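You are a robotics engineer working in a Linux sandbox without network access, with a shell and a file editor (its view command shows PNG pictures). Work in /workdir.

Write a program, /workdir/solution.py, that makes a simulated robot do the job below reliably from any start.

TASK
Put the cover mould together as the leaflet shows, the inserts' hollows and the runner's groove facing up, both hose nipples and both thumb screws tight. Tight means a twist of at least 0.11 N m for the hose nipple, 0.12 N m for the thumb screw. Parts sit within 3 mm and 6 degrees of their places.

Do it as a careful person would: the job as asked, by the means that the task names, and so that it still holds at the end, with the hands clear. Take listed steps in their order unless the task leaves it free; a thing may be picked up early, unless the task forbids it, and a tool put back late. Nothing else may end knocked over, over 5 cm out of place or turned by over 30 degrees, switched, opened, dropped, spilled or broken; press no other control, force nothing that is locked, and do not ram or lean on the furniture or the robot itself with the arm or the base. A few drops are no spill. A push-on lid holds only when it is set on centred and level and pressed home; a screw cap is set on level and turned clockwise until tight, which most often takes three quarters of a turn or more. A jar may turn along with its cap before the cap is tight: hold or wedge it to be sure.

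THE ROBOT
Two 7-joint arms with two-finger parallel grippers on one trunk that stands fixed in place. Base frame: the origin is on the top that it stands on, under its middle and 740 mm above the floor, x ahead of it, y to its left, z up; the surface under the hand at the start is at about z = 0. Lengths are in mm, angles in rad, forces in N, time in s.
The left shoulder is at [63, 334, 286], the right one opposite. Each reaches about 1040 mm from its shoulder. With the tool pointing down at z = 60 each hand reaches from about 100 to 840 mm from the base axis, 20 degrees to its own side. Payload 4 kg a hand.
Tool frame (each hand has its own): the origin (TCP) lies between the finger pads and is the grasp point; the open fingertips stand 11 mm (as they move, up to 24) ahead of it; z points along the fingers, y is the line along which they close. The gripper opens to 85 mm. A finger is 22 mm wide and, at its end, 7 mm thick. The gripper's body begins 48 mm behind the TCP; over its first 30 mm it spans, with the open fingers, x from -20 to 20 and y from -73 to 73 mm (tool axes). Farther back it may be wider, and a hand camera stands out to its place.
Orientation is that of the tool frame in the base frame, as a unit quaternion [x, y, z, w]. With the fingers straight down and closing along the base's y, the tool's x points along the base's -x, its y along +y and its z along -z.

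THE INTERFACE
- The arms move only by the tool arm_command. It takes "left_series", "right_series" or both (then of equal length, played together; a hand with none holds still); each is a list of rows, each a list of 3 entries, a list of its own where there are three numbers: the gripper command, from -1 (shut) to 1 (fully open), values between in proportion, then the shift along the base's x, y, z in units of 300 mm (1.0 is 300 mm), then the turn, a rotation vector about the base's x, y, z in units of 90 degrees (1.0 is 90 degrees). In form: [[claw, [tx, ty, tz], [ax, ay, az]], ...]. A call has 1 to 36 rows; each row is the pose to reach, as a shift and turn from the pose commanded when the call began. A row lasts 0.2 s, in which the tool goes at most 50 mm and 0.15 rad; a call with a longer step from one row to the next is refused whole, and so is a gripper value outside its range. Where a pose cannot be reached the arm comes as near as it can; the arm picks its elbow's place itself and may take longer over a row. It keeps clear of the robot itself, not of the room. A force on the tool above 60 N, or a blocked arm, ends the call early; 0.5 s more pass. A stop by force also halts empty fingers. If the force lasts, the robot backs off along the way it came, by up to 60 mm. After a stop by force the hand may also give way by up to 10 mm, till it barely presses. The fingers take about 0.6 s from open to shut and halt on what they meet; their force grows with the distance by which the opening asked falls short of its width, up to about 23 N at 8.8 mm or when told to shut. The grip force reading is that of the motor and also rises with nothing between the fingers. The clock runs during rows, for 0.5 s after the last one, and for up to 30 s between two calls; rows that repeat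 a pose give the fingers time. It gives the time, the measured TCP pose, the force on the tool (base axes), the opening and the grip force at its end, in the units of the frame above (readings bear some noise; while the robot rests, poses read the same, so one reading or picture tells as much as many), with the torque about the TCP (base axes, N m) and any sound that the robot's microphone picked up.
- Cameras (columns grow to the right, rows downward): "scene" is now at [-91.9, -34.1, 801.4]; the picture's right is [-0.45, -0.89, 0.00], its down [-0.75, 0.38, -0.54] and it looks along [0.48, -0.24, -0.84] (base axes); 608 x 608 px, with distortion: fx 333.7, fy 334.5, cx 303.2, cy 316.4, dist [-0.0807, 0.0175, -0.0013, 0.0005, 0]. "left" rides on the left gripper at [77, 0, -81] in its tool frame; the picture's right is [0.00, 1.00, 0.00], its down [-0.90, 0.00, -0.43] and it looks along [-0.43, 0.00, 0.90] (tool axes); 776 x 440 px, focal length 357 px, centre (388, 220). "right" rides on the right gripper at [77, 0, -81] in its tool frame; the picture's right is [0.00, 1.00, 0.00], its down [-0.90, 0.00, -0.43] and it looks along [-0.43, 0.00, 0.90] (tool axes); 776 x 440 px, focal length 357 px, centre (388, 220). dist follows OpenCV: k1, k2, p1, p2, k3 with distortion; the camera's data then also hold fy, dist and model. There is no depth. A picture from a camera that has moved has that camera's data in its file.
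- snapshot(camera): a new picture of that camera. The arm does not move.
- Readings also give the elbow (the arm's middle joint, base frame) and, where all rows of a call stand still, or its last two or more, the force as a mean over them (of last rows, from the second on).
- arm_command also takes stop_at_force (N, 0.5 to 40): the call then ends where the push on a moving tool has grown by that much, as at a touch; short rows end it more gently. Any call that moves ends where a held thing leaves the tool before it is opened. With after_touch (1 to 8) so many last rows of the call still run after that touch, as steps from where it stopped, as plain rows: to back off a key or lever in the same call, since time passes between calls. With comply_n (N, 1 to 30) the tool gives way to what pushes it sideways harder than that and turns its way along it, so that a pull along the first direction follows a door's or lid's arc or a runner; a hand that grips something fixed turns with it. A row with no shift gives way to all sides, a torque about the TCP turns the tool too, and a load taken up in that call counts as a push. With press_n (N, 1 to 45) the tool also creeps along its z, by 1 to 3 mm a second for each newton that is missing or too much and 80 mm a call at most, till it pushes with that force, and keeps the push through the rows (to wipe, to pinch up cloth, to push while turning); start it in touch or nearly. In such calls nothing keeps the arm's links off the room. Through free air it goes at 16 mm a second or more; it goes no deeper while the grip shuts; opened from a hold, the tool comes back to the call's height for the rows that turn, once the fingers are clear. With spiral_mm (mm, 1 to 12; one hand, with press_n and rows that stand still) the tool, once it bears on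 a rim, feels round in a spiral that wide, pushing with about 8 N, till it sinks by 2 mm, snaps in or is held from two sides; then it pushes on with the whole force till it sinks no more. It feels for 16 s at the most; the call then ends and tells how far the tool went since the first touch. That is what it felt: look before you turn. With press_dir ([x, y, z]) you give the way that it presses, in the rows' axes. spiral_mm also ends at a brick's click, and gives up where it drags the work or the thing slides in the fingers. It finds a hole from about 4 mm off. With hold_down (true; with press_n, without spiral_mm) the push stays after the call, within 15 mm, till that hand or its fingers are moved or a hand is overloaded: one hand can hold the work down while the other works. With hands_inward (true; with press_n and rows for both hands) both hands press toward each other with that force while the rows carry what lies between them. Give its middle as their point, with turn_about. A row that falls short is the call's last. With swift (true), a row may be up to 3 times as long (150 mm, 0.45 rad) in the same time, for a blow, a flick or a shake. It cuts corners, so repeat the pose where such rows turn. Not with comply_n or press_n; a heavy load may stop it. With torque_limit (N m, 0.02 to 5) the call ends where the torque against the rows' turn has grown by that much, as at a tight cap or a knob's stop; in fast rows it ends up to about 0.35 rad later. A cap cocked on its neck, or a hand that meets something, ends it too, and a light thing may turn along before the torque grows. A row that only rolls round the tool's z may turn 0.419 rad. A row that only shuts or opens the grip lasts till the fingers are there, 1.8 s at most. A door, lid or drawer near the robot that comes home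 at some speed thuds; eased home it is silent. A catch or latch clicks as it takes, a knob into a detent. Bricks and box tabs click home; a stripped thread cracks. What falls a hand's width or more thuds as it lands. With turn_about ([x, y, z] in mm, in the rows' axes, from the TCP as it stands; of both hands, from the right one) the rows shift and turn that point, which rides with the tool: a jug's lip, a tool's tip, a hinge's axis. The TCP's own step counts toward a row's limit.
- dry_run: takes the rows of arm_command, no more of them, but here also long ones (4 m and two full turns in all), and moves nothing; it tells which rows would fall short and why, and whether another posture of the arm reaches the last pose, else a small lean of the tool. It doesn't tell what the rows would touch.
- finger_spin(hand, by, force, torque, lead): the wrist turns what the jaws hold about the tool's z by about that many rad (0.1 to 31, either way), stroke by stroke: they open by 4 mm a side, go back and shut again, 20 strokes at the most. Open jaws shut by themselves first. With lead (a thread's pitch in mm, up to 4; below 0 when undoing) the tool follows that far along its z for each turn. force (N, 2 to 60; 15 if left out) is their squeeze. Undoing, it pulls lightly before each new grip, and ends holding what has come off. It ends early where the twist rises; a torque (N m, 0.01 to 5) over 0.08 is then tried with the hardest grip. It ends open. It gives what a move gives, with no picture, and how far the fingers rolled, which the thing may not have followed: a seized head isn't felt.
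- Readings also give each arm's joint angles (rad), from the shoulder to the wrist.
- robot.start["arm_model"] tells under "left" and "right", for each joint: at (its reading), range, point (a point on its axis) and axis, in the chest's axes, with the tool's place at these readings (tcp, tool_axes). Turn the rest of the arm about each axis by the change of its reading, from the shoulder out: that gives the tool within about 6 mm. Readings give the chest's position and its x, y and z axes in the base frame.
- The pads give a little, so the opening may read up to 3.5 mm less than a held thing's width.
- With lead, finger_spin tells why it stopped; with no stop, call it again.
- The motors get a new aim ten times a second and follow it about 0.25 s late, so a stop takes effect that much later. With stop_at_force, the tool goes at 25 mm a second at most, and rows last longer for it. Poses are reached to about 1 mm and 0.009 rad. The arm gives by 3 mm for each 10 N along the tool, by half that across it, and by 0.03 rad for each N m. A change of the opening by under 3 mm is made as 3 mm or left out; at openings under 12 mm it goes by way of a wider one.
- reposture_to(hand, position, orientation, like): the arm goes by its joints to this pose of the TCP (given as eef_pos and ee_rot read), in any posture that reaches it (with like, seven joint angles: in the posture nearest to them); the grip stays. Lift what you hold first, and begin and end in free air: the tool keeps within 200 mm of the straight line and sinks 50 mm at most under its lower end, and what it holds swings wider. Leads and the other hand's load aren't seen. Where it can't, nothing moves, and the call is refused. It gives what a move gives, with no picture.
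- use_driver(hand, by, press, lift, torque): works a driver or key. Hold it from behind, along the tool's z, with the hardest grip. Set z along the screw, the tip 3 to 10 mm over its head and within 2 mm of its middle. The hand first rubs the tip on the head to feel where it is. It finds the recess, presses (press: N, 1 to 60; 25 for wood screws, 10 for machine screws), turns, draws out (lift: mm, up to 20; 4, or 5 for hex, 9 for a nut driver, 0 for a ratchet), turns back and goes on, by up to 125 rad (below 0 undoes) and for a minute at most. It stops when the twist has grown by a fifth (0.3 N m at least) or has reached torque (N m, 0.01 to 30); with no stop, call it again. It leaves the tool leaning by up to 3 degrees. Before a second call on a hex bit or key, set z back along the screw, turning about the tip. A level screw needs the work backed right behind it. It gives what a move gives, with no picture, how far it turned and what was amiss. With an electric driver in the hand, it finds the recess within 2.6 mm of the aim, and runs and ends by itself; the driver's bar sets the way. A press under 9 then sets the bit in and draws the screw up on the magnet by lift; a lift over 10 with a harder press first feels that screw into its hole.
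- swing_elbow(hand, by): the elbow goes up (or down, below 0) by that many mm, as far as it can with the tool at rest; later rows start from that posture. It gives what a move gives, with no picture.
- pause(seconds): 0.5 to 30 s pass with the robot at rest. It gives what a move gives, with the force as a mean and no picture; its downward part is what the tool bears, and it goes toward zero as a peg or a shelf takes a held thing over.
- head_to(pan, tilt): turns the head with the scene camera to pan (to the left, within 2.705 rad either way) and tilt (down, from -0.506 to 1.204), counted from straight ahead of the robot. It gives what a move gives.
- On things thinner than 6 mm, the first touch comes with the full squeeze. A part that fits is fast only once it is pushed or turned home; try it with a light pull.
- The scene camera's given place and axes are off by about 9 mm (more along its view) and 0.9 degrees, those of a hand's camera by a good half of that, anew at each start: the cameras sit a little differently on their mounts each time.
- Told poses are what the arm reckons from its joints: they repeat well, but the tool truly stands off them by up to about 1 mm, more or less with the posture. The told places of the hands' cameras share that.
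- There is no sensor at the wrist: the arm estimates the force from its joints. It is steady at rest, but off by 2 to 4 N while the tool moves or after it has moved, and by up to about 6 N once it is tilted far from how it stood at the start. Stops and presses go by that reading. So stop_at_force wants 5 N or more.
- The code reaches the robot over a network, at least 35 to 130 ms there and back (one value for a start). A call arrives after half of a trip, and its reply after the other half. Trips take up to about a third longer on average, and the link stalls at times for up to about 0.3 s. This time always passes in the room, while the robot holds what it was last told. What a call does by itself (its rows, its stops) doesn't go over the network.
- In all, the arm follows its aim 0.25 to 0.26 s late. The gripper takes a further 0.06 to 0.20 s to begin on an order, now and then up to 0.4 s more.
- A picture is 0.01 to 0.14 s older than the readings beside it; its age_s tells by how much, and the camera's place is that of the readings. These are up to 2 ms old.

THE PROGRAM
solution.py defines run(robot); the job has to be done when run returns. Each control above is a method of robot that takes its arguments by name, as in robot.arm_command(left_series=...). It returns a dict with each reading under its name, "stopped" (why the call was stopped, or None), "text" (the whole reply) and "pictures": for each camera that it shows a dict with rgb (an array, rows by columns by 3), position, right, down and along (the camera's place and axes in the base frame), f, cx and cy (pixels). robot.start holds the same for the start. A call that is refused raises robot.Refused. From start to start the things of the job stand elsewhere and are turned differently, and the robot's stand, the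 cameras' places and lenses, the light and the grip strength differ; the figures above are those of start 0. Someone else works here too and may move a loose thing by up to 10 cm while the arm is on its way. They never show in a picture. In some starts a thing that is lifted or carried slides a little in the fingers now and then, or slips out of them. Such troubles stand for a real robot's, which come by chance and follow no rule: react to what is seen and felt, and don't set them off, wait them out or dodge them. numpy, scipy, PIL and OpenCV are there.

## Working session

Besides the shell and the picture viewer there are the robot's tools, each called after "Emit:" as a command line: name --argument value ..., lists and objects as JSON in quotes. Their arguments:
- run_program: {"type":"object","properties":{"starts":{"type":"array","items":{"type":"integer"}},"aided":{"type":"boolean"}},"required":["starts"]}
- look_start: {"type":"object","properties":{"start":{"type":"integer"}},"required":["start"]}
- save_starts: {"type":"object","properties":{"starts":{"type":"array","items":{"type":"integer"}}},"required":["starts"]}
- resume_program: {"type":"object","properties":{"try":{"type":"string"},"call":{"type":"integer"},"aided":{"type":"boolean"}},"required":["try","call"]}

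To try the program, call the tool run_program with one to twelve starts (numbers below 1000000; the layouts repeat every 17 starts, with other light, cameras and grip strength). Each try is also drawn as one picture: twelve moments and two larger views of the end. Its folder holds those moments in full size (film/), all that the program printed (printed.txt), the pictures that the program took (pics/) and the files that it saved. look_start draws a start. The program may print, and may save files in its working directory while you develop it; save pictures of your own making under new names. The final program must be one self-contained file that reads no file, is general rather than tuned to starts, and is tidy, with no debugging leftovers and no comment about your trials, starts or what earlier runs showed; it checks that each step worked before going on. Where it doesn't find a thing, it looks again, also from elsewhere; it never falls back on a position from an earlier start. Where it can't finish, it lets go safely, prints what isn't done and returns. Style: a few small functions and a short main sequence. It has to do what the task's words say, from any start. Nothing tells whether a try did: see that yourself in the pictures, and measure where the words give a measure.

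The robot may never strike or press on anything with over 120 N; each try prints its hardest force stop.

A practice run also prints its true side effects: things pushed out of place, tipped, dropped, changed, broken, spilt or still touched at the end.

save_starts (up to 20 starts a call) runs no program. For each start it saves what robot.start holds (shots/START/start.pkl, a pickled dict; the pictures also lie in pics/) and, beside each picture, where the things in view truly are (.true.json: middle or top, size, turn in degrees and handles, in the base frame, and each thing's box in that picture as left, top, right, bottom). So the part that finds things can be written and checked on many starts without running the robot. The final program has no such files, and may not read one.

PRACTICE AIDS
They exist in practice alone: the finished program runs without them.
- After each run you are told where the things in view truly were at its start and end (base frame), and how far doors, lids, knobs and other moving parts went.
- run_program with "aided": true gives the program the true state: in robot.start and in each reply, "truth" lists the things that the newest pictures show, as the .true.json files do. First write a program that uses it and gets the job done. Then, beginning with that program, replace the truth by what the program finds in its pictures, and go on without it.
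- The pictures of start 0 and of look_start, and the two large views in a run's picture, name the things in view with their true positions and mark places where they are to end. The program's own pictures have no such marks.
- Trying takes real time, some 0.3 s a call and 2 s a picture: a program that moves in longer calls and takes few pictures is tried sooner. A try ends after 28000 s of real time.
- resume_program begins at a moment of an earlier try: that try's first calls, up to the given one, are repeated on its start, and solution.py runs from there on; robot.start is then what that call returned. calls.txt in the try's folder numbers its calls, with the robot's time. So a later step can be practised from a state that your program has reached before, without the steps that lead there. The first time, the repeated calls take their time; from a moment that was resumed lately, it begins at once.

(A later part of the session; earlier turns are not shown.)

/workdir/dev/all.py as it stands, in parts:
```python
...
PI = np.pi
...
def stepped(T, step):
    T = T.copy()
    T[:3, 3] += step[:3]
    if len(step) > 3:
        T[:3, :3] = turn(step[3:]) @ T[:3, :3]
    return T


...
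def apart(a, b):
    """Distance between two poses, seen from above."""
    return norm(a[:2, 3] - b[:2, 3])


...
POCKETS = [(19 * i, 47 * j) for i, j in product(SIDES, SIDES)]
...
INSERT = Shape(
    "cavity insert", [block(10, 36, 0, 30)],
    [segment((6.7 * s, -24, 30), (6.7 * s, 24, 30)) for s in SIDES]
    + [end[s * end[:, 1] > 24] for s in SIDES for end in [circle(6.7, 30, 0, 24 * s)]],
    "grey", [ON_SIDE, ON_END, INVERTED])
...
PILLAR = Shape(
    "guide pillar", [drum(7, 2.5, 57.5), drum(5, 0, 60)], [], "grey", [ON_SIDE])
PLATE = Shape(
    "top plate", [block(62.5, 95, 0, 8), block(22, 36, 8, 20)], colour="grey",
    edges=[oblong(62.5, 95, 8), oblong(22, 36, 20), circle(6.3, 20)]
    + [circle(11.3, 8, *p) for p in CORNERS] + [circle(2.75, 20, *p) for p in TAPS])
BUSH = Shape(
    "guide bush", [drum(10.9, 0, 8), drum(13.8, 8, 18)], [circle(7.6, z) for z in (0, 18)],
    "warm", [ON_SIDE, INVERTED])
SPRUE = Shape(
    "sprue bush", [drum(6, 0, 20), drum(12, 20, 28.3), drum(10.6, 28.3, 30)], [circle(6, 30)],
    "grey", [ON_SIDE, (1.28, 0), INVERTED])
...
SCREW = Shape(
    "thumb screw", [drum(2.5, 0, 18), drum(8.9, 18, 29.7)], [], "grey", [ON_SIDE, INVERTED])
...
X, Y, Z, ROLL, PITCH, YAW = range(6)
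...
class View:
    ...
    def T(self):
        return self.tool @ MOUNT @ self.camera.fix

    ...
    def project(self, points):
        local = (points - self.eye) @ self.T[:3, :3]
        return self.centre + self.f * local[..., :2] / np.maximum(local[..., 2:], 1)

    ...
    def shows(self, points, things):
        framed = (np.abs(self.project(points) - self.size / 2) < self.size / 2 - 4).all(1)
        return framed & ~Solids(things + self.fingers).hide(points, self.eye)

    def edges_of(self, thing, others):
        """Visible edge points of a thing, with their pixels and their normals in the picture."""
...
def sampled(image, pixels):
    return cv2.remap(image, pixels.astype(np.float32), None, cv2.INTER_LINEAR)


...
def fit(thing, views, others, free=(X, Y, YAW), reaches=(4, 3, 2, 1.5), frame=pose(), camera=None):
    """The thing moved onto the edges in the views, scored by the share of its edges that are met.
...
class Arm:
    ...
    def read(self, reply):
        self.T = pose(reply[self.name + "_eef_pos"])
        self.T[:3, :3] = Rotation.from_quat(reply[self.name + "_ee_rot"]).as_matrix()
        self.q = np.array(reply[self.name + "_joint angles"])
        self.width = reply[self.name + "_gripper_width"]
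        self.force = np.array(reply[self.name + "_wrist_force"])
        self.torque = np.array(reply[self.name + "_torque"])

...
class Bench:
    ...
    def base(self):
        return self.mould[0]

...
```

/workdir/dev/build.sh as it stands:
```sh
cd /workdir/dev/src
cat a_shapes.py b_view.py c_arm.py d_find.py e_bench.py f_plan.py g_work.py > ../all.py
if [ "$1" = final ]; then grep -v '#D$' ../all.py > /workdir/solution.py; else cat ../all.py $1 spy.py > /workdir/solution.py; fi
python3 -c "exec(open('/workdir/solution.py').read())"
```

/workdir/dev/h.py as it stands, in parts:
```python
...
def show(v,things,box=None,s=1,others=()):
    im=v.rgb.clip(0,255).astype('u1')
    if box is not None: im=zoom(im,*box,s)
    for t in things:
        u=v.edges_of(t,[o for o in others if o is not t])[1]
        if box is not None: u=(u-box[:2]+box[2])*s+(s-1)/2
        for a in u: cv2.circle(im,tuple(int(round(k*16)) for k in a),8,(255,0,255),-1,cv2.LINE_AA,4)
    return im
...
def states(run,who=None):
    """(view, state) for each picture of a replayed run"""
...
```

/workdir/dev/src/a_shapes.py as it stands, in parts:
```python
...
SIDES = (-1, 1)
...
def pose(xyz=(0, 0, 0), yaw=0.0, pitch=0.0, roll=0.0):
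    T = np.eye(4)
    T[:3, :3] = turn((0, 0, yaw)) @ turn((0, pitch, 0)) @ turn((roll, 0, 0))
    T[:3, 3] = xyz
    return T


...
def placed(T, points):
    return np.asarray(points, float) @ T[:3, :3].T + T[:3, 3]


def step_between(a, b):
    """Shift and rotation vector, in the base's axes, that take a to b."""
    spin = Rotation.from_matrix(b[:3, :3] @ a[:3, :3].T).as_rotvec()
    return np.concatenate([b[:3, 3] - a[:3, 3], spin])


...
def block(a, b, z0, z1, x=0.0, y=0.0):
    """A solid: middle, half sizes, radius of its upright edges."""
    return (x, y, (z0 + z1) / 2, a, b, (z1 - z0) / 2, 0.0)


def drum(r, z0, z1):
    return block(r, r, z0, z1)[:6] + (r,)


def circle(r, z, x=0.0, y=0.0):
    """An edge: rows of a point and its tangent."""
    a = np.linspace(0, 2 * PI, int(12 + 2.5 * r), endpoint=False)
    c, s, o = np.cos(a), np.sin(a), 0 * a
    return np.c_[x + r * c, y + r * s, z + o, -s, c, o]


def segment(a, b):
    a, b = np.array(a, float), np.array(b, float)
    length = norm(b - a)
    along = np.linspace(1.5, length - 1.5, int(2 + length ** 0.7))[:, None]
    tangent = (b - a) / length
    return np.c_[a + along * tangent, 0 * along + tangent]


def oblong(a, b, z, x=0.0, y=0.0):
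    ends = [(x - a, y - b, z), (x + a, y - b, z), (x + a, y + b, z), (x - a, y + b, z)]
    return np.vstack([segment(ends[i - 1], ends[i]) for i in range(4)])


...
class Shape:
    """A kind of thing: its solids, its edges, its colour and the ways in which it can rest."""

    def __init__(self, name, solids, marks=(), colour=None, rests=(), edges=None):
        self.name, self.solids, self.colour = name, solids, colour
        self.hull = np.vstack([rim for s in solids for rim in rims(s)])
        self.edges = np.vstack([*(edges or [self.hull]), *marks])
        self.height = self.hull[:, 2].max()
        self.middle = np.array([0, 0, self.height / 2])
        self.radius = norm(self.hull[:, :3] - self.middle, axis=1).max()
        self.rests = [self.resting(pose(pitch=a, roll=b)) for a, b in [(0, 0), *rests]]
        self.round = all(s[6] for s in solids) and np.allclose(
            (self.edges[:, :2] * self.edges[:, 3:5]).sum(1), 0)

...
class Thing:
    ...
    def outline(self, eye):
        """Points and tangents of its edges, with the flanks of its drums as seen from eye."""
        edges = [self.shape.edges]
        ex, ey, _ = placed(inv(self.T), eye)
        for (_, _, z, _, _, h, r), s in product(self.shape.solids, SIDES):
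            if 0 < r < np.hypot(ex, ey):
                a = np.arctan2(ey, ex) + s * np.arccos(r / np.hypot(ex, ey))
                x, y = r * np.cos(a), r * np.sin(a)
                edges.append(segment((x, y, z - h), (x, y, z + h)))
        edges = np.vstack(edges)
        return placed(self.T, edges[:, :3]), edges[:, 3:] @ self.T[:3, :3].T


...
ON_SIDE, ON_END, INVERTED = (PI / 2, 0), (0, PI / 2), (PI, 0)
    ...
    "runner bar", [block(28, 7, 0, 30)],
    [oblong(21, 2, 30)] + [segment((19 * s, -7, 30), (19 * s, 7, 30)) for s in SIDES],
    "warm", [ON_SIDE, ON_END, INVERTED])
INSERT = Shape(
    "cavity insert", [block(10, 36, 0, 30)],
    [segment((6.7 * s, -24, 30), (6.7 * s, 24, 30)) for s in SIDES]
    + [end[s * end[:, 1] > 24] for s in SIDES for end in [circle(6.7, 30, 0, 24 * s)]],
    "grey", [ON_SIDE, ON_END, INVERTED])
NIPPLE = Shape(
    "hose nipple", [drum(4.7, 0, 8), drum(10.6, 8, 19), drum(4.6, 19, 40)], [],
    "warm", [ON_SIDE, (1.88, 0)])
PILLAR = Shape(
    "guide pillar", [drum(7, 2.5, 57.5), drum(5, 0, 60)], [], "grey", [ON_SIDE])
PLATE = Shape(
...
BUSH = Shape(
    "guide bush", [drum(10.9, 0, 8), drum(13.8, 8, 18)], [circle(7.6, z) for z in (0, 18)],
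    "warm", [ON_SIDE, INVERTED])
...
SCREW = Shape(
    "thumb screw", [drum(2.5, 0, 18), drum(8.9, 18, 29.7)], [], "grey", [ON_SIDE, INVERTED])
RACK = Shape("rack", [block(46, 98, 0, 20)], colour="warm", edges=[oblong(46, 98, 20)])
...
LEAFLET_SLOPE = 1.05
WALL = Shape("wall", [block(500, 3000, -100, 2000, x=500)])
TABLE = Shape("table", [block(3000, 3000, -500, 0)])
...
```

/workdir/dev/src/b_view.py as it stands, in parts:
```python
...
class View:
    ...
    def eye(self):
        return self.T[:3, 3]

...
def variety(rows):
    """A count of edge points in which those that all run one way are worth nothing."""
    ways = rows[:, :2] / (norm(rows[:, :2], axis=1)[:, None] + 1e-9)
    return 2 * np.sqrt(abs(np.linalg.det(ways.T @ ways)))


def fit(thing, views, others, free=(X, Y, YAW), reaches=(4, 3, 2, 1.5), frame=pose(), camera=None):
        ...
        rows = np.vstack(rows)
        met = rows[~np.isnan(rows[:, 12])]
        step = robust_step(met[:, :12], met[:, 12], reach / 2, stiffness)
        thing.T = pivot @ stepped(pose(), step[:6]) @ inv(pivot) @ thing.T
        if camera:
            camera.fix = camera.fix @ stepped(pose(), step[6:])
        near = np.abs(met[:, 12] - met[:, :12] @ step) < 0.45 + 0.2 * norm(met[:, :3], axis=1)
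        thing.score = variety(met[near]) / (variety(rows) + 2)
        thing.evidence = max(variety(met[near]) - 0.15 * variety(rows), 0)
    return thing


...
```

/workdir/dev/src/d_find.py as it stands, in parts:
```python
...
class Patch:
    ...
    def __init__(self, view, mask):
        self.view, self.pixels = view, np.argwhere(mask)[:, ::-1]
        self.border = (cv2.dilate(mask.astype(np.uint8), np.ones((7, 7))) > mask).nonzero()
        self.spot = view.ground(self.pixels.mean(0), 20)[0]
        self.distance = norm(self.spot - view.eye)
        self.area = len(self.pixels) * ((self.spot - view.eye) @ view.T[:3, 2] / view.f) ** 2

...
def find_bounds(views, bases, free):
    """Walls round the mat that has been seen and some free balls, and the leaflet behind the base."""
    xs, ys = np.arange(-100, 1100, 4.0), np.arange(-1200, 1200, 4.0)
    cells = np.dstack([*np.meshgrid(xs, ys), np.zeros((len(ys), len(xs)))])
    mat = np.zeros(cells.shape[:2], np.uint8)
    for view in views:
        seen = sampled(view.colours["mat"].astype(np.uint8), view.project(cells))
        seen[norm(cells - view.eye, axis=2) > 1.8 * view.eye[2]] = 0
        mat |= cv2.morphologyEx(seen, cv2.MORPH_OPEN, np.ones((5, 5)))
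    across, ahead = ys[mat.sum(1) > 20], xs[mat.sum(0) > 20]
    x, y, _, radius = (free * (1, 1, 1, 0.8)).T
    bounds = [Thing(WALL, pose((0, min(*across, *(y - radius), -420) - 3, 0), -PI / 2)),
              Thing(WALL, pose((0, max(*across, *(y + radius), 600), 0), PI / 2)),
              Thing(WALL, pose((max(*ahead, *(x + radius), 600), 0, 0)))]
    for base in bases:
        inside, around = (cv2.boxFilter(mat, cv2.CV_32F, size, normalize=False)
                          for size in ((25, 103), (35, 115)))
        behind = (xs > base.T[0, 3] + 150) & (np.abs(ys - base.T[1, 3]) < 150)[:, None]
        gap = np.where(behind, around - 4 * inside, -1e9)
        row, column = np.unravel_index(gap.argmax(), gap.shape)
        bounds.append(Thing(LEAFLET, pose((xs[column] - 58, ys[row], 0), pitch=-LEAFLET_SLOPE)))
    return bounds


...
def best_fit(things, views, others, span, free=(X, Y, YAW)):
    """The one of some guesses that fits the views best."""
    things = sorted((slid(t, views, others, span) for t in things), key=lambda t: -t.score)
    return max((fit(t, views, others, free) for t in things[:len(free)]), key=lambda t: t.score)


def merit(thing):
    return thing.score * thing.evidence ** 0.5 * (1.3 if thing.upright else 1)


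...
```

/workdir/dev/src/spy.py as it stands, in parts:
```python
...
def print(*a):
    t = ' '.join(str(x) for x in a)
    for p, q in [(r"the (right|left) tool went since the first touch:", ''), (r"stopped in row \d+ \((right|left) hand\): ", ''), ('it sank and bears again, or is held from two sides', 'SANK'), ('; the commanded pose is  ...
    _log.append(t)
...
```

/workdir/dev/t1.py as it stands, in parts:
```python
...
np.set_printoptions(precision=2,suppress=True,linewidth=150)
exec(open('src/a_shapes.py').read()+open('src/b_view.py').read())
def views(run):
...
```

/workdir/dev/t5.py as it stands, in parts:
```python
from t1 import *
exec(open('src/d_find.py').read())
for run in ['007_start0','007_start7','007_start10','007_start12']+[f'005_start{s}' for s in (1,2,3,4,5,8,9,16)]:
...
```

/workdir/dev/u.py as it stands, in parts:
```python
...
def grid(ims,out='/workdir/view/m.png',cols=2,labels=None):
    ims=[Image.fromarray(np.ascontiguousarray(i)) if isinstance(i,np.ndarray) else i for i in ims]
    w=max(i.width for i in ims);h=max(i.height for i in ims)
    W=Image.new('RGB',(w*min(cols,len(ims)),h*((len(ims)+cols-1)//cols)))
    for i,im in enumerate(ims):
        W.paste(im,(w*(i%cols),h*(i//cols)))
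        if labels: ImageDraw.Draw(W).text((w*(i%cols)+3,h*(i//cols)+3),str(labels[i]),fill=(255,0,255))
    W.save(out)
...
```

```bash
cd /workdir/dev && cp -r src src_v2 && python3 - <<'E'
p='src/a_shapes.py'; s=open(p).read()
s=s.replace('''    "hose nipple", [drum(4.7, 0, 8), drum(10.6, 8, 19), drum(4.6, 19, 40)], [],
    "warm", [ON_SIDE, (1.88, 0)])''','''    "hose nipple", [drum(4.1, 0, 40), drum(11.1, 7.5, 18.3), drum(5.25, 22, 37)], [],
    "warm", [ON_SIDE, (1.88, 0)],
    [circle(*c) for c in [(4.2, 0), (11.15, 7.5), (10.3, 18.9), (4.45, 18.8), (4.1, 40)]])''')
s=s.replace('''    "thumb screw", [drum(2.5, 0, 18), drum(8.9, 18, 29.7)], [], "grey", [ON_SIDE, INVERTED])''','''    "thumb screw", [drum(2.4, 0, 20), drum(5, 14.5, 20), drum(9.1, 17.7, 28.9), drum(8.1, 22, 30)], [],
    "grey", [ON_SIDE, INVERTED])''')
s=s.replace('[drum(10.9, 0, 8), drum(13.8, 8, 18)]','[drum(10.9, 0, 8.3), drum(13.8, 8.3, 18)]').replace('drum(7, 2.5, 57.5)','drum(7, 2.2, 57.8)')
open(p,'w').write(s)
E
sh build.sh; cat > q3.py <<'E'
from h import *
for run in sys.argv[1:]:
  last=-9
  for v,s in states(run,['put']):
    first=v.n-last>8; last=v.n
    if not first or v.n>395: continue
    h=s.held[0]; held=Thing(h.shape,v.tool@h.T); D=lambda g:step_between(h.T@pose(h.shape.middle),inv(v.tool)@g.T@pose(h.shape.middle))*[1,1,1,57.3,57.3,57.3]
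    a=fit(held,[v],[],frame=v.tool); b=fit(held,[v],[],(X,Y,Z,PITCH),(6,4,3,2,2,1.5),v.tool)
    print(v.n,h.shape.name.split()[-1][:4],'%.1f %.2f | %.1f %.1f %.1f %.2f'%(D(a)[0],a.score,*D(b)[[0,2,4]],b.score),end=' ;; ')
  print()
E
OMP_NUM_THREADS=1 python3 q3.py 011_start10 011_start20 011_start21 011_start22; cat ../runs/011*/log.txt ../runs/009*/log.txt | awk '/^=[=>]/{n=$3} /^  pre /{print n,$NF}' | sort -k2 -n | head -14 | tr '\n' ';'
```

```text
73 bar -0.0 0.67 | -0.4 0.3 -0.6 0.75 ;; 96 inse -0.5 0.80 | -0.5 0.1 -0.7 0.89 ;; 108 inse -0.0 0.59 | -0.2 -0.4 -0.7 0.92 ;; 120 inse -0.5 0.72 | -0.2 -0.3 -0.6 0.88 ;; 204 inse -0.1 0.92 | -0.1 -0.3 -0.4 0.95 ;; 218 nipp 0.0 0.93 | -0.2 0.3 0.5 0.93 ;; 252 nipp -0.8 0.94 | -0.4 -0.5 0.0 0.96 ;; 279 pill 0.7 0.92 | 0.5 0.3 0.1 0.91 ;; 291 pill -0.3 0.82 | 0.7 -0.9 0.5 0.90 ;; 303 pill 0.3 0.89 | 1.0 -0.9 0.0 0.82 ;; 317 pill -0.4 0.76 | 1.3 -1.6 0.6 0.86 ;; 
53 bar -0.1 0.73 | -1.0 0.8 -0.7 0.79 ;; 68 inse -0.1 0.89 | 0.0 -0.5 -0.3 0.94 ;; 82 inse -0.4 0.83 | -0.0 -0.5 0.1 0.81 ;; 96 inse -0.3 0.94 | -0.1 -0.3 -0.1 0.93 ;; 108 inse 0.1 0.86 | 0.4 -0.5 -0.1 0.85 ;; 120 nipp -1.3 0.97 | -1.5 0.3 0.6 0.96 ;; 147 nipp 1.0 0.90 | 0.1 1.3 0.0 0.89 ;; 204 pill -0.7 0.75 | -0.0 -0.3 0.9 0.83 ;; 218 pill -0.3 0.72 | 0.5 -0.7 0.7 0.88 ;; 232 pill -0.5 0.80 | 0.3 -0.6 0.5 0.87 ;; 246 pill 0.5 0.96 | 0.9 -0.4 0.1 0.93 ;; 258 plat -0.4 0.90 | -0.1 -0.4 0.1 0.97 ;; 270 bush -0.1 0.67 | -1.0 1.1 -1.3 0.66 ;; 282 bush 0.0 0.75 | -0.2 0.4 0.5 0.70 ;; 296 bush 0.4 0.79 | -0.3 0.7 -1.2 0.80 ;; 310 bush -0.2 0.75 | 0.5 -0.8 1.2 0.73 ;; 322 bush 0.0 0.82 | -0.8 1.1 -0.0 0.81 ;; 334 ring -0.4 0.90 | 0.1 -0.6 0.7 0.90 ;; 346 scre -0.8 0.90 | -0.8 0.1 0.1 0.94 ;; 383 scre -0.9 0.94 | -0.9 0.1 0.0 0.94 ;; 
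51 bar -0.5 0.79 | -0.6 -0.1 -0.6 0.80 ;; 63 inse -0.8 0.94 | -0.4 -0.5 0.1 0.90 ;; 75 inse -0.5 0.83 | 0.2 -0.8 0.2 0.80 ;; 87 inse -0.3 0.78 | -0.9 0.6 -0.5 0.87 ;; 142 inse -0.5 0.83 | -0.5 -0.2 -0.6 0.90 ;; 156 nipp -1.2 0.96 | -1.5 0.3 0.2 0.95 ;; 183 nipp -1.0 0.93 | -0.8 -0.2 0.3 0.93 ;; 210 pill -0.3 0.78 | 0.7 -1.1 0.1 0.92 ;; 224 pill -0.1 0.80 | 0.7 -0.8 0.3 0.85 ;; 238 pill -0.7 0.80 | 0.4 -1.0 0.3 0.86 ;; 253 pill -0.4 0.86 | 0.7 -1.1 0.1 0.92 ;; 265 plat -0.4 0.72 | 0.0 -0.5 0.5 0.96 ;; 279 bush 0.0 0.75 | -0.8 0.9 -1.1 0.74 ;; 291 bush -0.3 0.75 | 0.1 -0.5 0.9 0.74 ;; 303 bush 0.5 0.82 | 0.2 0.2 -1.2 0.84 ;; 316 bush -0.6 0.65 | -3.3 3.0 -1.1 0.69 ;; 345 bush 0.4 0.81 | -0.7 1.4 -0.1 0.80 ;; 357 ring -0.1 0.90 | 0.7 -1.0 0.9 0.93 ;; 371 scre -0.4 0.76 | -0.8 0.5 0.1 0.76 ;; 
52 bar -0.3 0.58 | -0.2 -0.8 -0.9 0.67 ;; 64 inse -0.1 0.53 | 0.1 -0.8 -0.5 0.74 ;; 78 inse 0.2 0.69 | 0.2 -0.6 -0.6 0.87 ;; 92 inse -0.6 0.54 | -0.2 -1.1 -0.0 0.71 ;; 106 inse -0.5 0.65 | -0.2 -0.8 -0.2 0.84 ;; 121 nipp -1.0 0.92 | -0.6 -0.6 -0.7 0.93 ;; 210 nipp -0.3 0.35 | 1.7 -1.8 6.9 0.46 ;; 326 nipp -0.4 0.97 | -0.4 -0.1 -0.2 0.96 ;; 358 pill -0.1 0.70 | 1.4 -2.0 -0.2 0.72 ;; 373 pill -0.3 0.79 | 1.0 -1.4 0.2 0.78 ;; 388 pill 0.3 0.66 | 1.8 -2.0 -0.3 0.62 ;; 
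bush 0.0;screw 0.38;nipple 0.41;insert 0.46;insert 0.48;nipple 0.48;insert 0.49;insert 0.49;nipple 0.5;nipple 0.5;insert 0.51;insert 0.51;nipple 0.51;nipple 0.52;
```

```bash
cd /workdir/dev && cat > q4.py <<'E'
from h import *
ims=[];L=[]
for run,ns in (('011_start22',[47,52,59,87,92]),('011_start10',[73,108,113])):
  for v,s in states(run,['take','put','fill']):
    if v.n not in ns: continue
    if s.who=='put': t=Thing(s.held[0].shape,v.tool@s.held[0].T)
    elif s.who=='take': t=min(s.loose,key=lambda t:apart(t.T,v.tool))
    else: t=min([Thing(INSERT,s.mould[0].T@pose((*p,12))) for p in POCKETS],key=lambda t:apart(t.T,v.tool))
    o=[k for k in s.mould+s.loose if k is not t]; g=best_fit([t],[v],o,5); u=v.project(g.middle); r=357*45/norm(g.middle-v.eye)
    ims.append(show(v,[g],np.r_[u,r],200/r,o)); L.append((v.n,round(g.score,2)))
grid(ims,cols=4,labels=L)
E
OMP_NUM_THREADS=1 python3 q4.py
```

```text
(no output)
```

View /workdir/view/m.png

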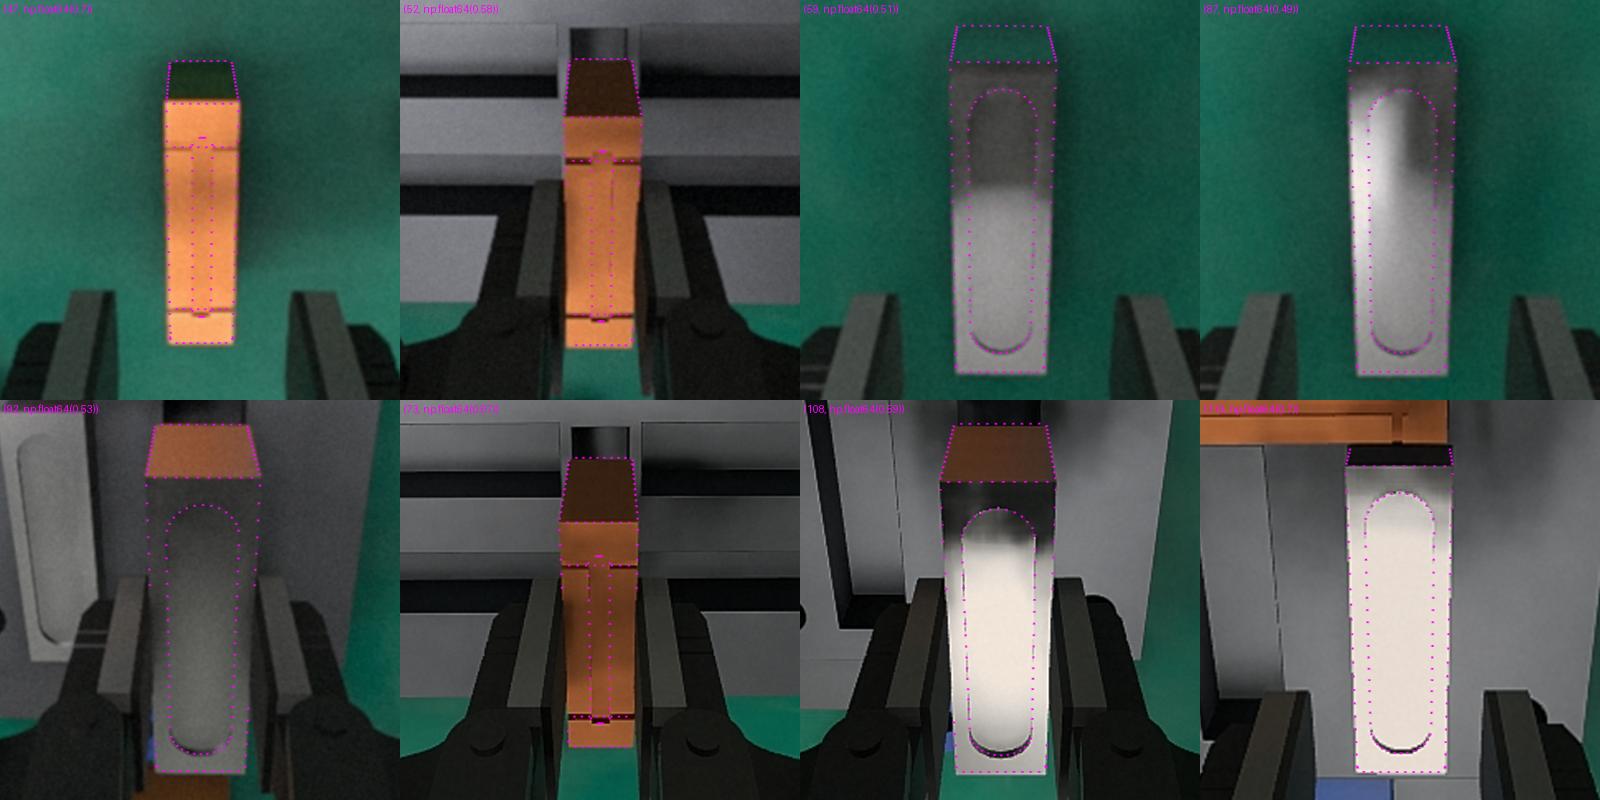

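```bash
cd /workdir/dev && python3 - <<'E'
p='src/a_shapes.py'; s=open(p).read()
s=s.replace('''    def __init__(self, name, solids, marks=(), colour=None, rests=(), edges=None):
        self.name, self.solids, self.colour = name, solids, colour
''','''    def __init__(self, name, solids, marks=(), colour=None, rests=(), edges=None, hollow=()):
        self.name, self.solids, self.colour, self.hollow = name, solids, colour, hollow
''')
s=s.replace('''        """Points and tangents of its edges, with the flanks of its drums as seen from eye."""
        edges = [self.shape.edges]
        ex, ey, _ = placed(inv(self.T), eye)
''','''        """Points and tangents of its edges, its drums' flanks and its hollow's walls that face eye."""
        edges = [self.shape.edges]
        ex, ey, _ = eye = placed(inv(self.T), eye)
        for wall in self.shape.hollow:
            x, y, _, tx, ty, _ = wall.T
            edges.append(wall[tx * (ey - y) - ty * (ex - x) > 0.15 * norm(eye)])
''')
s=s.replace('''    [oblong(21, 2, 30)] + [segment((19 * s, -7, 30), (19 * s, 7, 30)) for s in SIDES],
    "warm", [ON_SIDE, ON_END, INVERTED])''','''    [segment((19 * s, -7, 30), (19 * s, 7, 30)) for s in SIDES],
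    "warm", [ON_SIDE, ON_END, INVERTED], hollow=[oblong(21, 2, 30)])''')
s=s.replace('''    "cavity insert", [block(10, 36, 0, 30)],
    [segment((6.7 * s, -24, 30), (6.7 * s, 24, 30)) for s in SIDES]
    + [end[s * end[:, 1] > 24] for s in SIDES for end in [circle(6.7, 30, 0, 24 * s)]],
    "grey", [ON_SIDE, ON_END, INVERTED])''','''    "cavity insert", [block(10, 36, 0, 30)], [], "grey", [ON_SIDE, ON_END, INVERTED],
    hollow=[segment((6.7 * s, -24 * s, 30), (6.7 * s, 24 * s, 30)) for s in SIDES]
    + [end[s * end[:, 1] > 24] for s in SIDES for end in [circle(6.7, 30, 0, 24 * s)]])''')
s=s.replace('''WALL = Shape(''','''NEIGHBOURS = Shape("other jobs' things, left of the base",
                   [block(300, 1000, 0, 70, 240, 1580), block(200, 1000, 0, 300, 400, 1540)])
WALL = Shape(''')
open(p,'w').write(s)
p='src/d_find.py'; s=open(p).read()
s=s.replace('''pitch=-LEAFLET_SLOPE)))
''','''pitch=-LEAFLET_SLOPE)))
        bounds.append(Thing(NEIGHBOURS, base.T))
''').replace("thing.evidence ** 0.5","max(thing.evidence, 0) ** 0.5")
open(p,'w').write(s)
p='src/b_view.py'; s=open(p).read()
s=s.replace("max(variety(met[near]) - 0.15 * variety(rows), 0)","variety(met[near]) - 0.2 * variety(rows)")
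open(p,'w').write(s)
E
sh build.sh; cat t6.py; cat t7.py | head -30
```

```text
from h import *
S.DBG=lambda *a:0
for run in sys.argv[1:]:
    b,V,_=setup(run,20); V=[v for v in V[6:] if v.eye[2]>230][-10:]; t=time.time(); b.update(V)
    print(run,len(V),[s.name for s in b.missing()],'low',[(t.shape.name+('' if t.upright else '*'),round(float(t.score),2),round(t.evidence)) for t in b.loose if t.score<.55 or not t.upright],'off',[(x['name'],x['centre']) for x in truth(int(run.split('start')[1])) if not any(t.shape.name==x['name'] and norm(t.middle-x['centre'])<4 for t in b.known())],round(time.time()-t))
from h import *
S.DBG=lambda *a:0
ims=[];labs=[]
for run in sys.argv[1:]:
    b,V,_=setup(run); V=[v for v in V[6:] if v.eye[2]>200][-9:]
    tr=truth(int(run.split('start')[1]))
    oi=S.identify
    def ident(group,shapes,others):
        t=oi(group,shapes,others)
        if t and (not t.upright or t.score<.45):
            v=group[0].view; u=v.project(t.middle); ims.append(show(v,[t],np.array([*u,64]),2,others)); labs.append(f'{run[4:]} {t.shape.name} {t.score:.2f} {t.evidence:.0f} n{len(group)} cut{int(group[0].is_cut())} up{int(t.upright)}')
        return t
    S.identify=ident; b.update(V); S.identify=oi
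    print(run,len(V),[s.name for s in b.missing()])
grid(ims[:18],cols=6,labels=labs)
```

```bash
cd /workdir/dev && cat >> src/d_find.py <<'E'


def right_way_up(thing, views, others):
    """The thing, or the same turned over if its hollow shows better that way."""
    if not thing.shape.hollow:
        return thing
    over = Thing(thing.shape, thing.T @ pose(2 * thing.shape.middle, roll=PI))
    same, over = (fit(t, views, others, (), [1.5]) for t in (thing, over))
    return over if over.evidence > same.evidence else thing


def attitudes(shape):
    """Turns spread evenly over all the ways in which a shape can lie."""
    count, spins = (300, 1) if shape.round else (150, 16)
    return [pose(yaw=2.4 * k, pitch=np.arccos(1 - k / 150)) @ pose(yaw=spin * PI / 16)
            for k, spin in product(range(count), range(spins))]


def edge_volumes(view, cells, others, blur):
    """For eight directions in a view, how much each cell in space looks like an unexplained edge."""
    slant = view.slant.copy()
    for thing in others:
        _, pixels, normals = view.edges_of(thing, others)
        dashes = pixels[:, None] + normals[:, None, ::-1] * [(4, -4), (-4, 4)]
        cv2.polylines(slant, dashes.round().astype(np.int32), False, 0, 3)
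    seen = np.array([view.shows(layer.reshape(-1, 3), others) for layer in cells])
    pixels = view.project(cells).reshape(len(cells), -1, 2)
    kernel = np.ones((int(blur * view.f) | 1,) * 2)
    ways = [(slant @ (np.cos(a), np.sin(a))).clip(0) ** 3 for a in np.arange(8) * PI / 4]
    return [np.float32((sampled(cv2.dilate(way, kernel), pixels) - 0.25) * seen).reshape(cells.shape[:3])
            for way in ways]


def comb(shape, point, views, others):
    """Searches all turns and all places round a point for a shape, whatever it lies on."""
    cell = max(shape.radius / 11, 2.2)
    pad, (nx, ny, nz) = int(shape.radius / cell) + 1, (np.array([220, 220, 90]) / cell).astype(int)
    first = np.array([point[0] - 110, point[1] - 110, 5])
    cells = first + cell * np.stack(np.mgrid[-pad:nx + pad, -pad:ny + pad, -pad:nz + pad], axis=-1)
    volumes = [edge_volumes(view, cells, others, 1.5 * cell / norm(view.eye - point)) for view in views]
    found = []
    for T in attitudes(shape):
        thing, total = Thing(shape, pose(point) @ T @ pose(-shape.middle)), np.zeros((nx, ny, nz), np.float32)
        for view, volume in zip(views, volumes):
            points, _, normals = (a[::3] for a in view.edges_of(thing, []))
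            ways = np.round(np.arctan2(normals[:, 1], normals[:, 0]) * 8 / PI).astype(int) % 8
            for (i, j, k), way in zip(np.round((points - point) / cell).astype(int) + pad, ways):
                total += volume[way][i:i + nx, j:j + ny, k:k + nz]
        place = first + cell * np.array(np.unravel_index(total.argmax(), total.shape))
        found.append(Thing(shape, stepped(thing.T, place - point), total.max()))
    reaches = np.geomspace(2 * cell, 1.5, 8).round(1)
    return max((fit(thing, views, others, range(6), reaches)
                for thing in sorted(found, key=lambda t: -t.score)[:40]), key=merit)
E
sh build.sh; cat > q5.py <<'E'
from h import *
VS=[(v,s) for v,s in states('011_start10',['look']) if 328<v.n<345]; print([(v.n,v.eye.round()) for v,s in VS])
V=[v for v,s in VS][:3]; s=VS[0][1]; t=time.time(); K=s.mould+s.loose
g=comb(PLATE,np.array([306,-14,10.]),V,K); print(g.middle,g.T[:3,2],g.score,g.evidence,time.time()-t)
grid([show(v,[g],others=K) for v in V])
K.append(g)
for sh in (INSERT,SCREW,PILLAR,BUSH,SPRUE):
    t=time.time(); g=comb(sh,np.array([306,-14,10.]),V,K); print(sh.name,g.middle,g.T[:3,2],g.score,g.evidence,time.time()-t)
E
OMP_NUM_THREADS=1 python3 q5.py
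```

```text
[(331, array([297., -38., 258.])), (333, array([248.,  45., 245.])), (335, array([390., -15., 245.])), (340, array([276., -43., 348.])), (344, array([439., -32., 348.]))]
[364.41 -18.08  41.07] [ 0.3  -0.    0.96] 0.827613502174637 578.1290507250322 11.420609712600708
cavity insert [ 347.86 -109.09   17.64] [ 0.99 -0.04 -0.1 ] 0.7592869992338352 39.78786224775638 22.84155583381653
thumb screw [276.41  10.3   52.23] [ 0.15 -0.11  0.98] 0.5258431546883919 37.52058860034812 18.515588521957397
guide pillar [ 245.83 -125.54   13.51] [0.16 0.96 0.22] 0.6641977358877804 31.808425070431394 12.553836345672607
guide bush [276.45   9.22  56.44] [ 0.02 -0.1  -0.99] 0.751778583919554 24.371749118596405 27.562064170837402
sprue bush [280.49  11.22  52.92] [-0.1  -0.36  0.93] 0.5439751201202588 75.32950812871991 27.044074058532715
```

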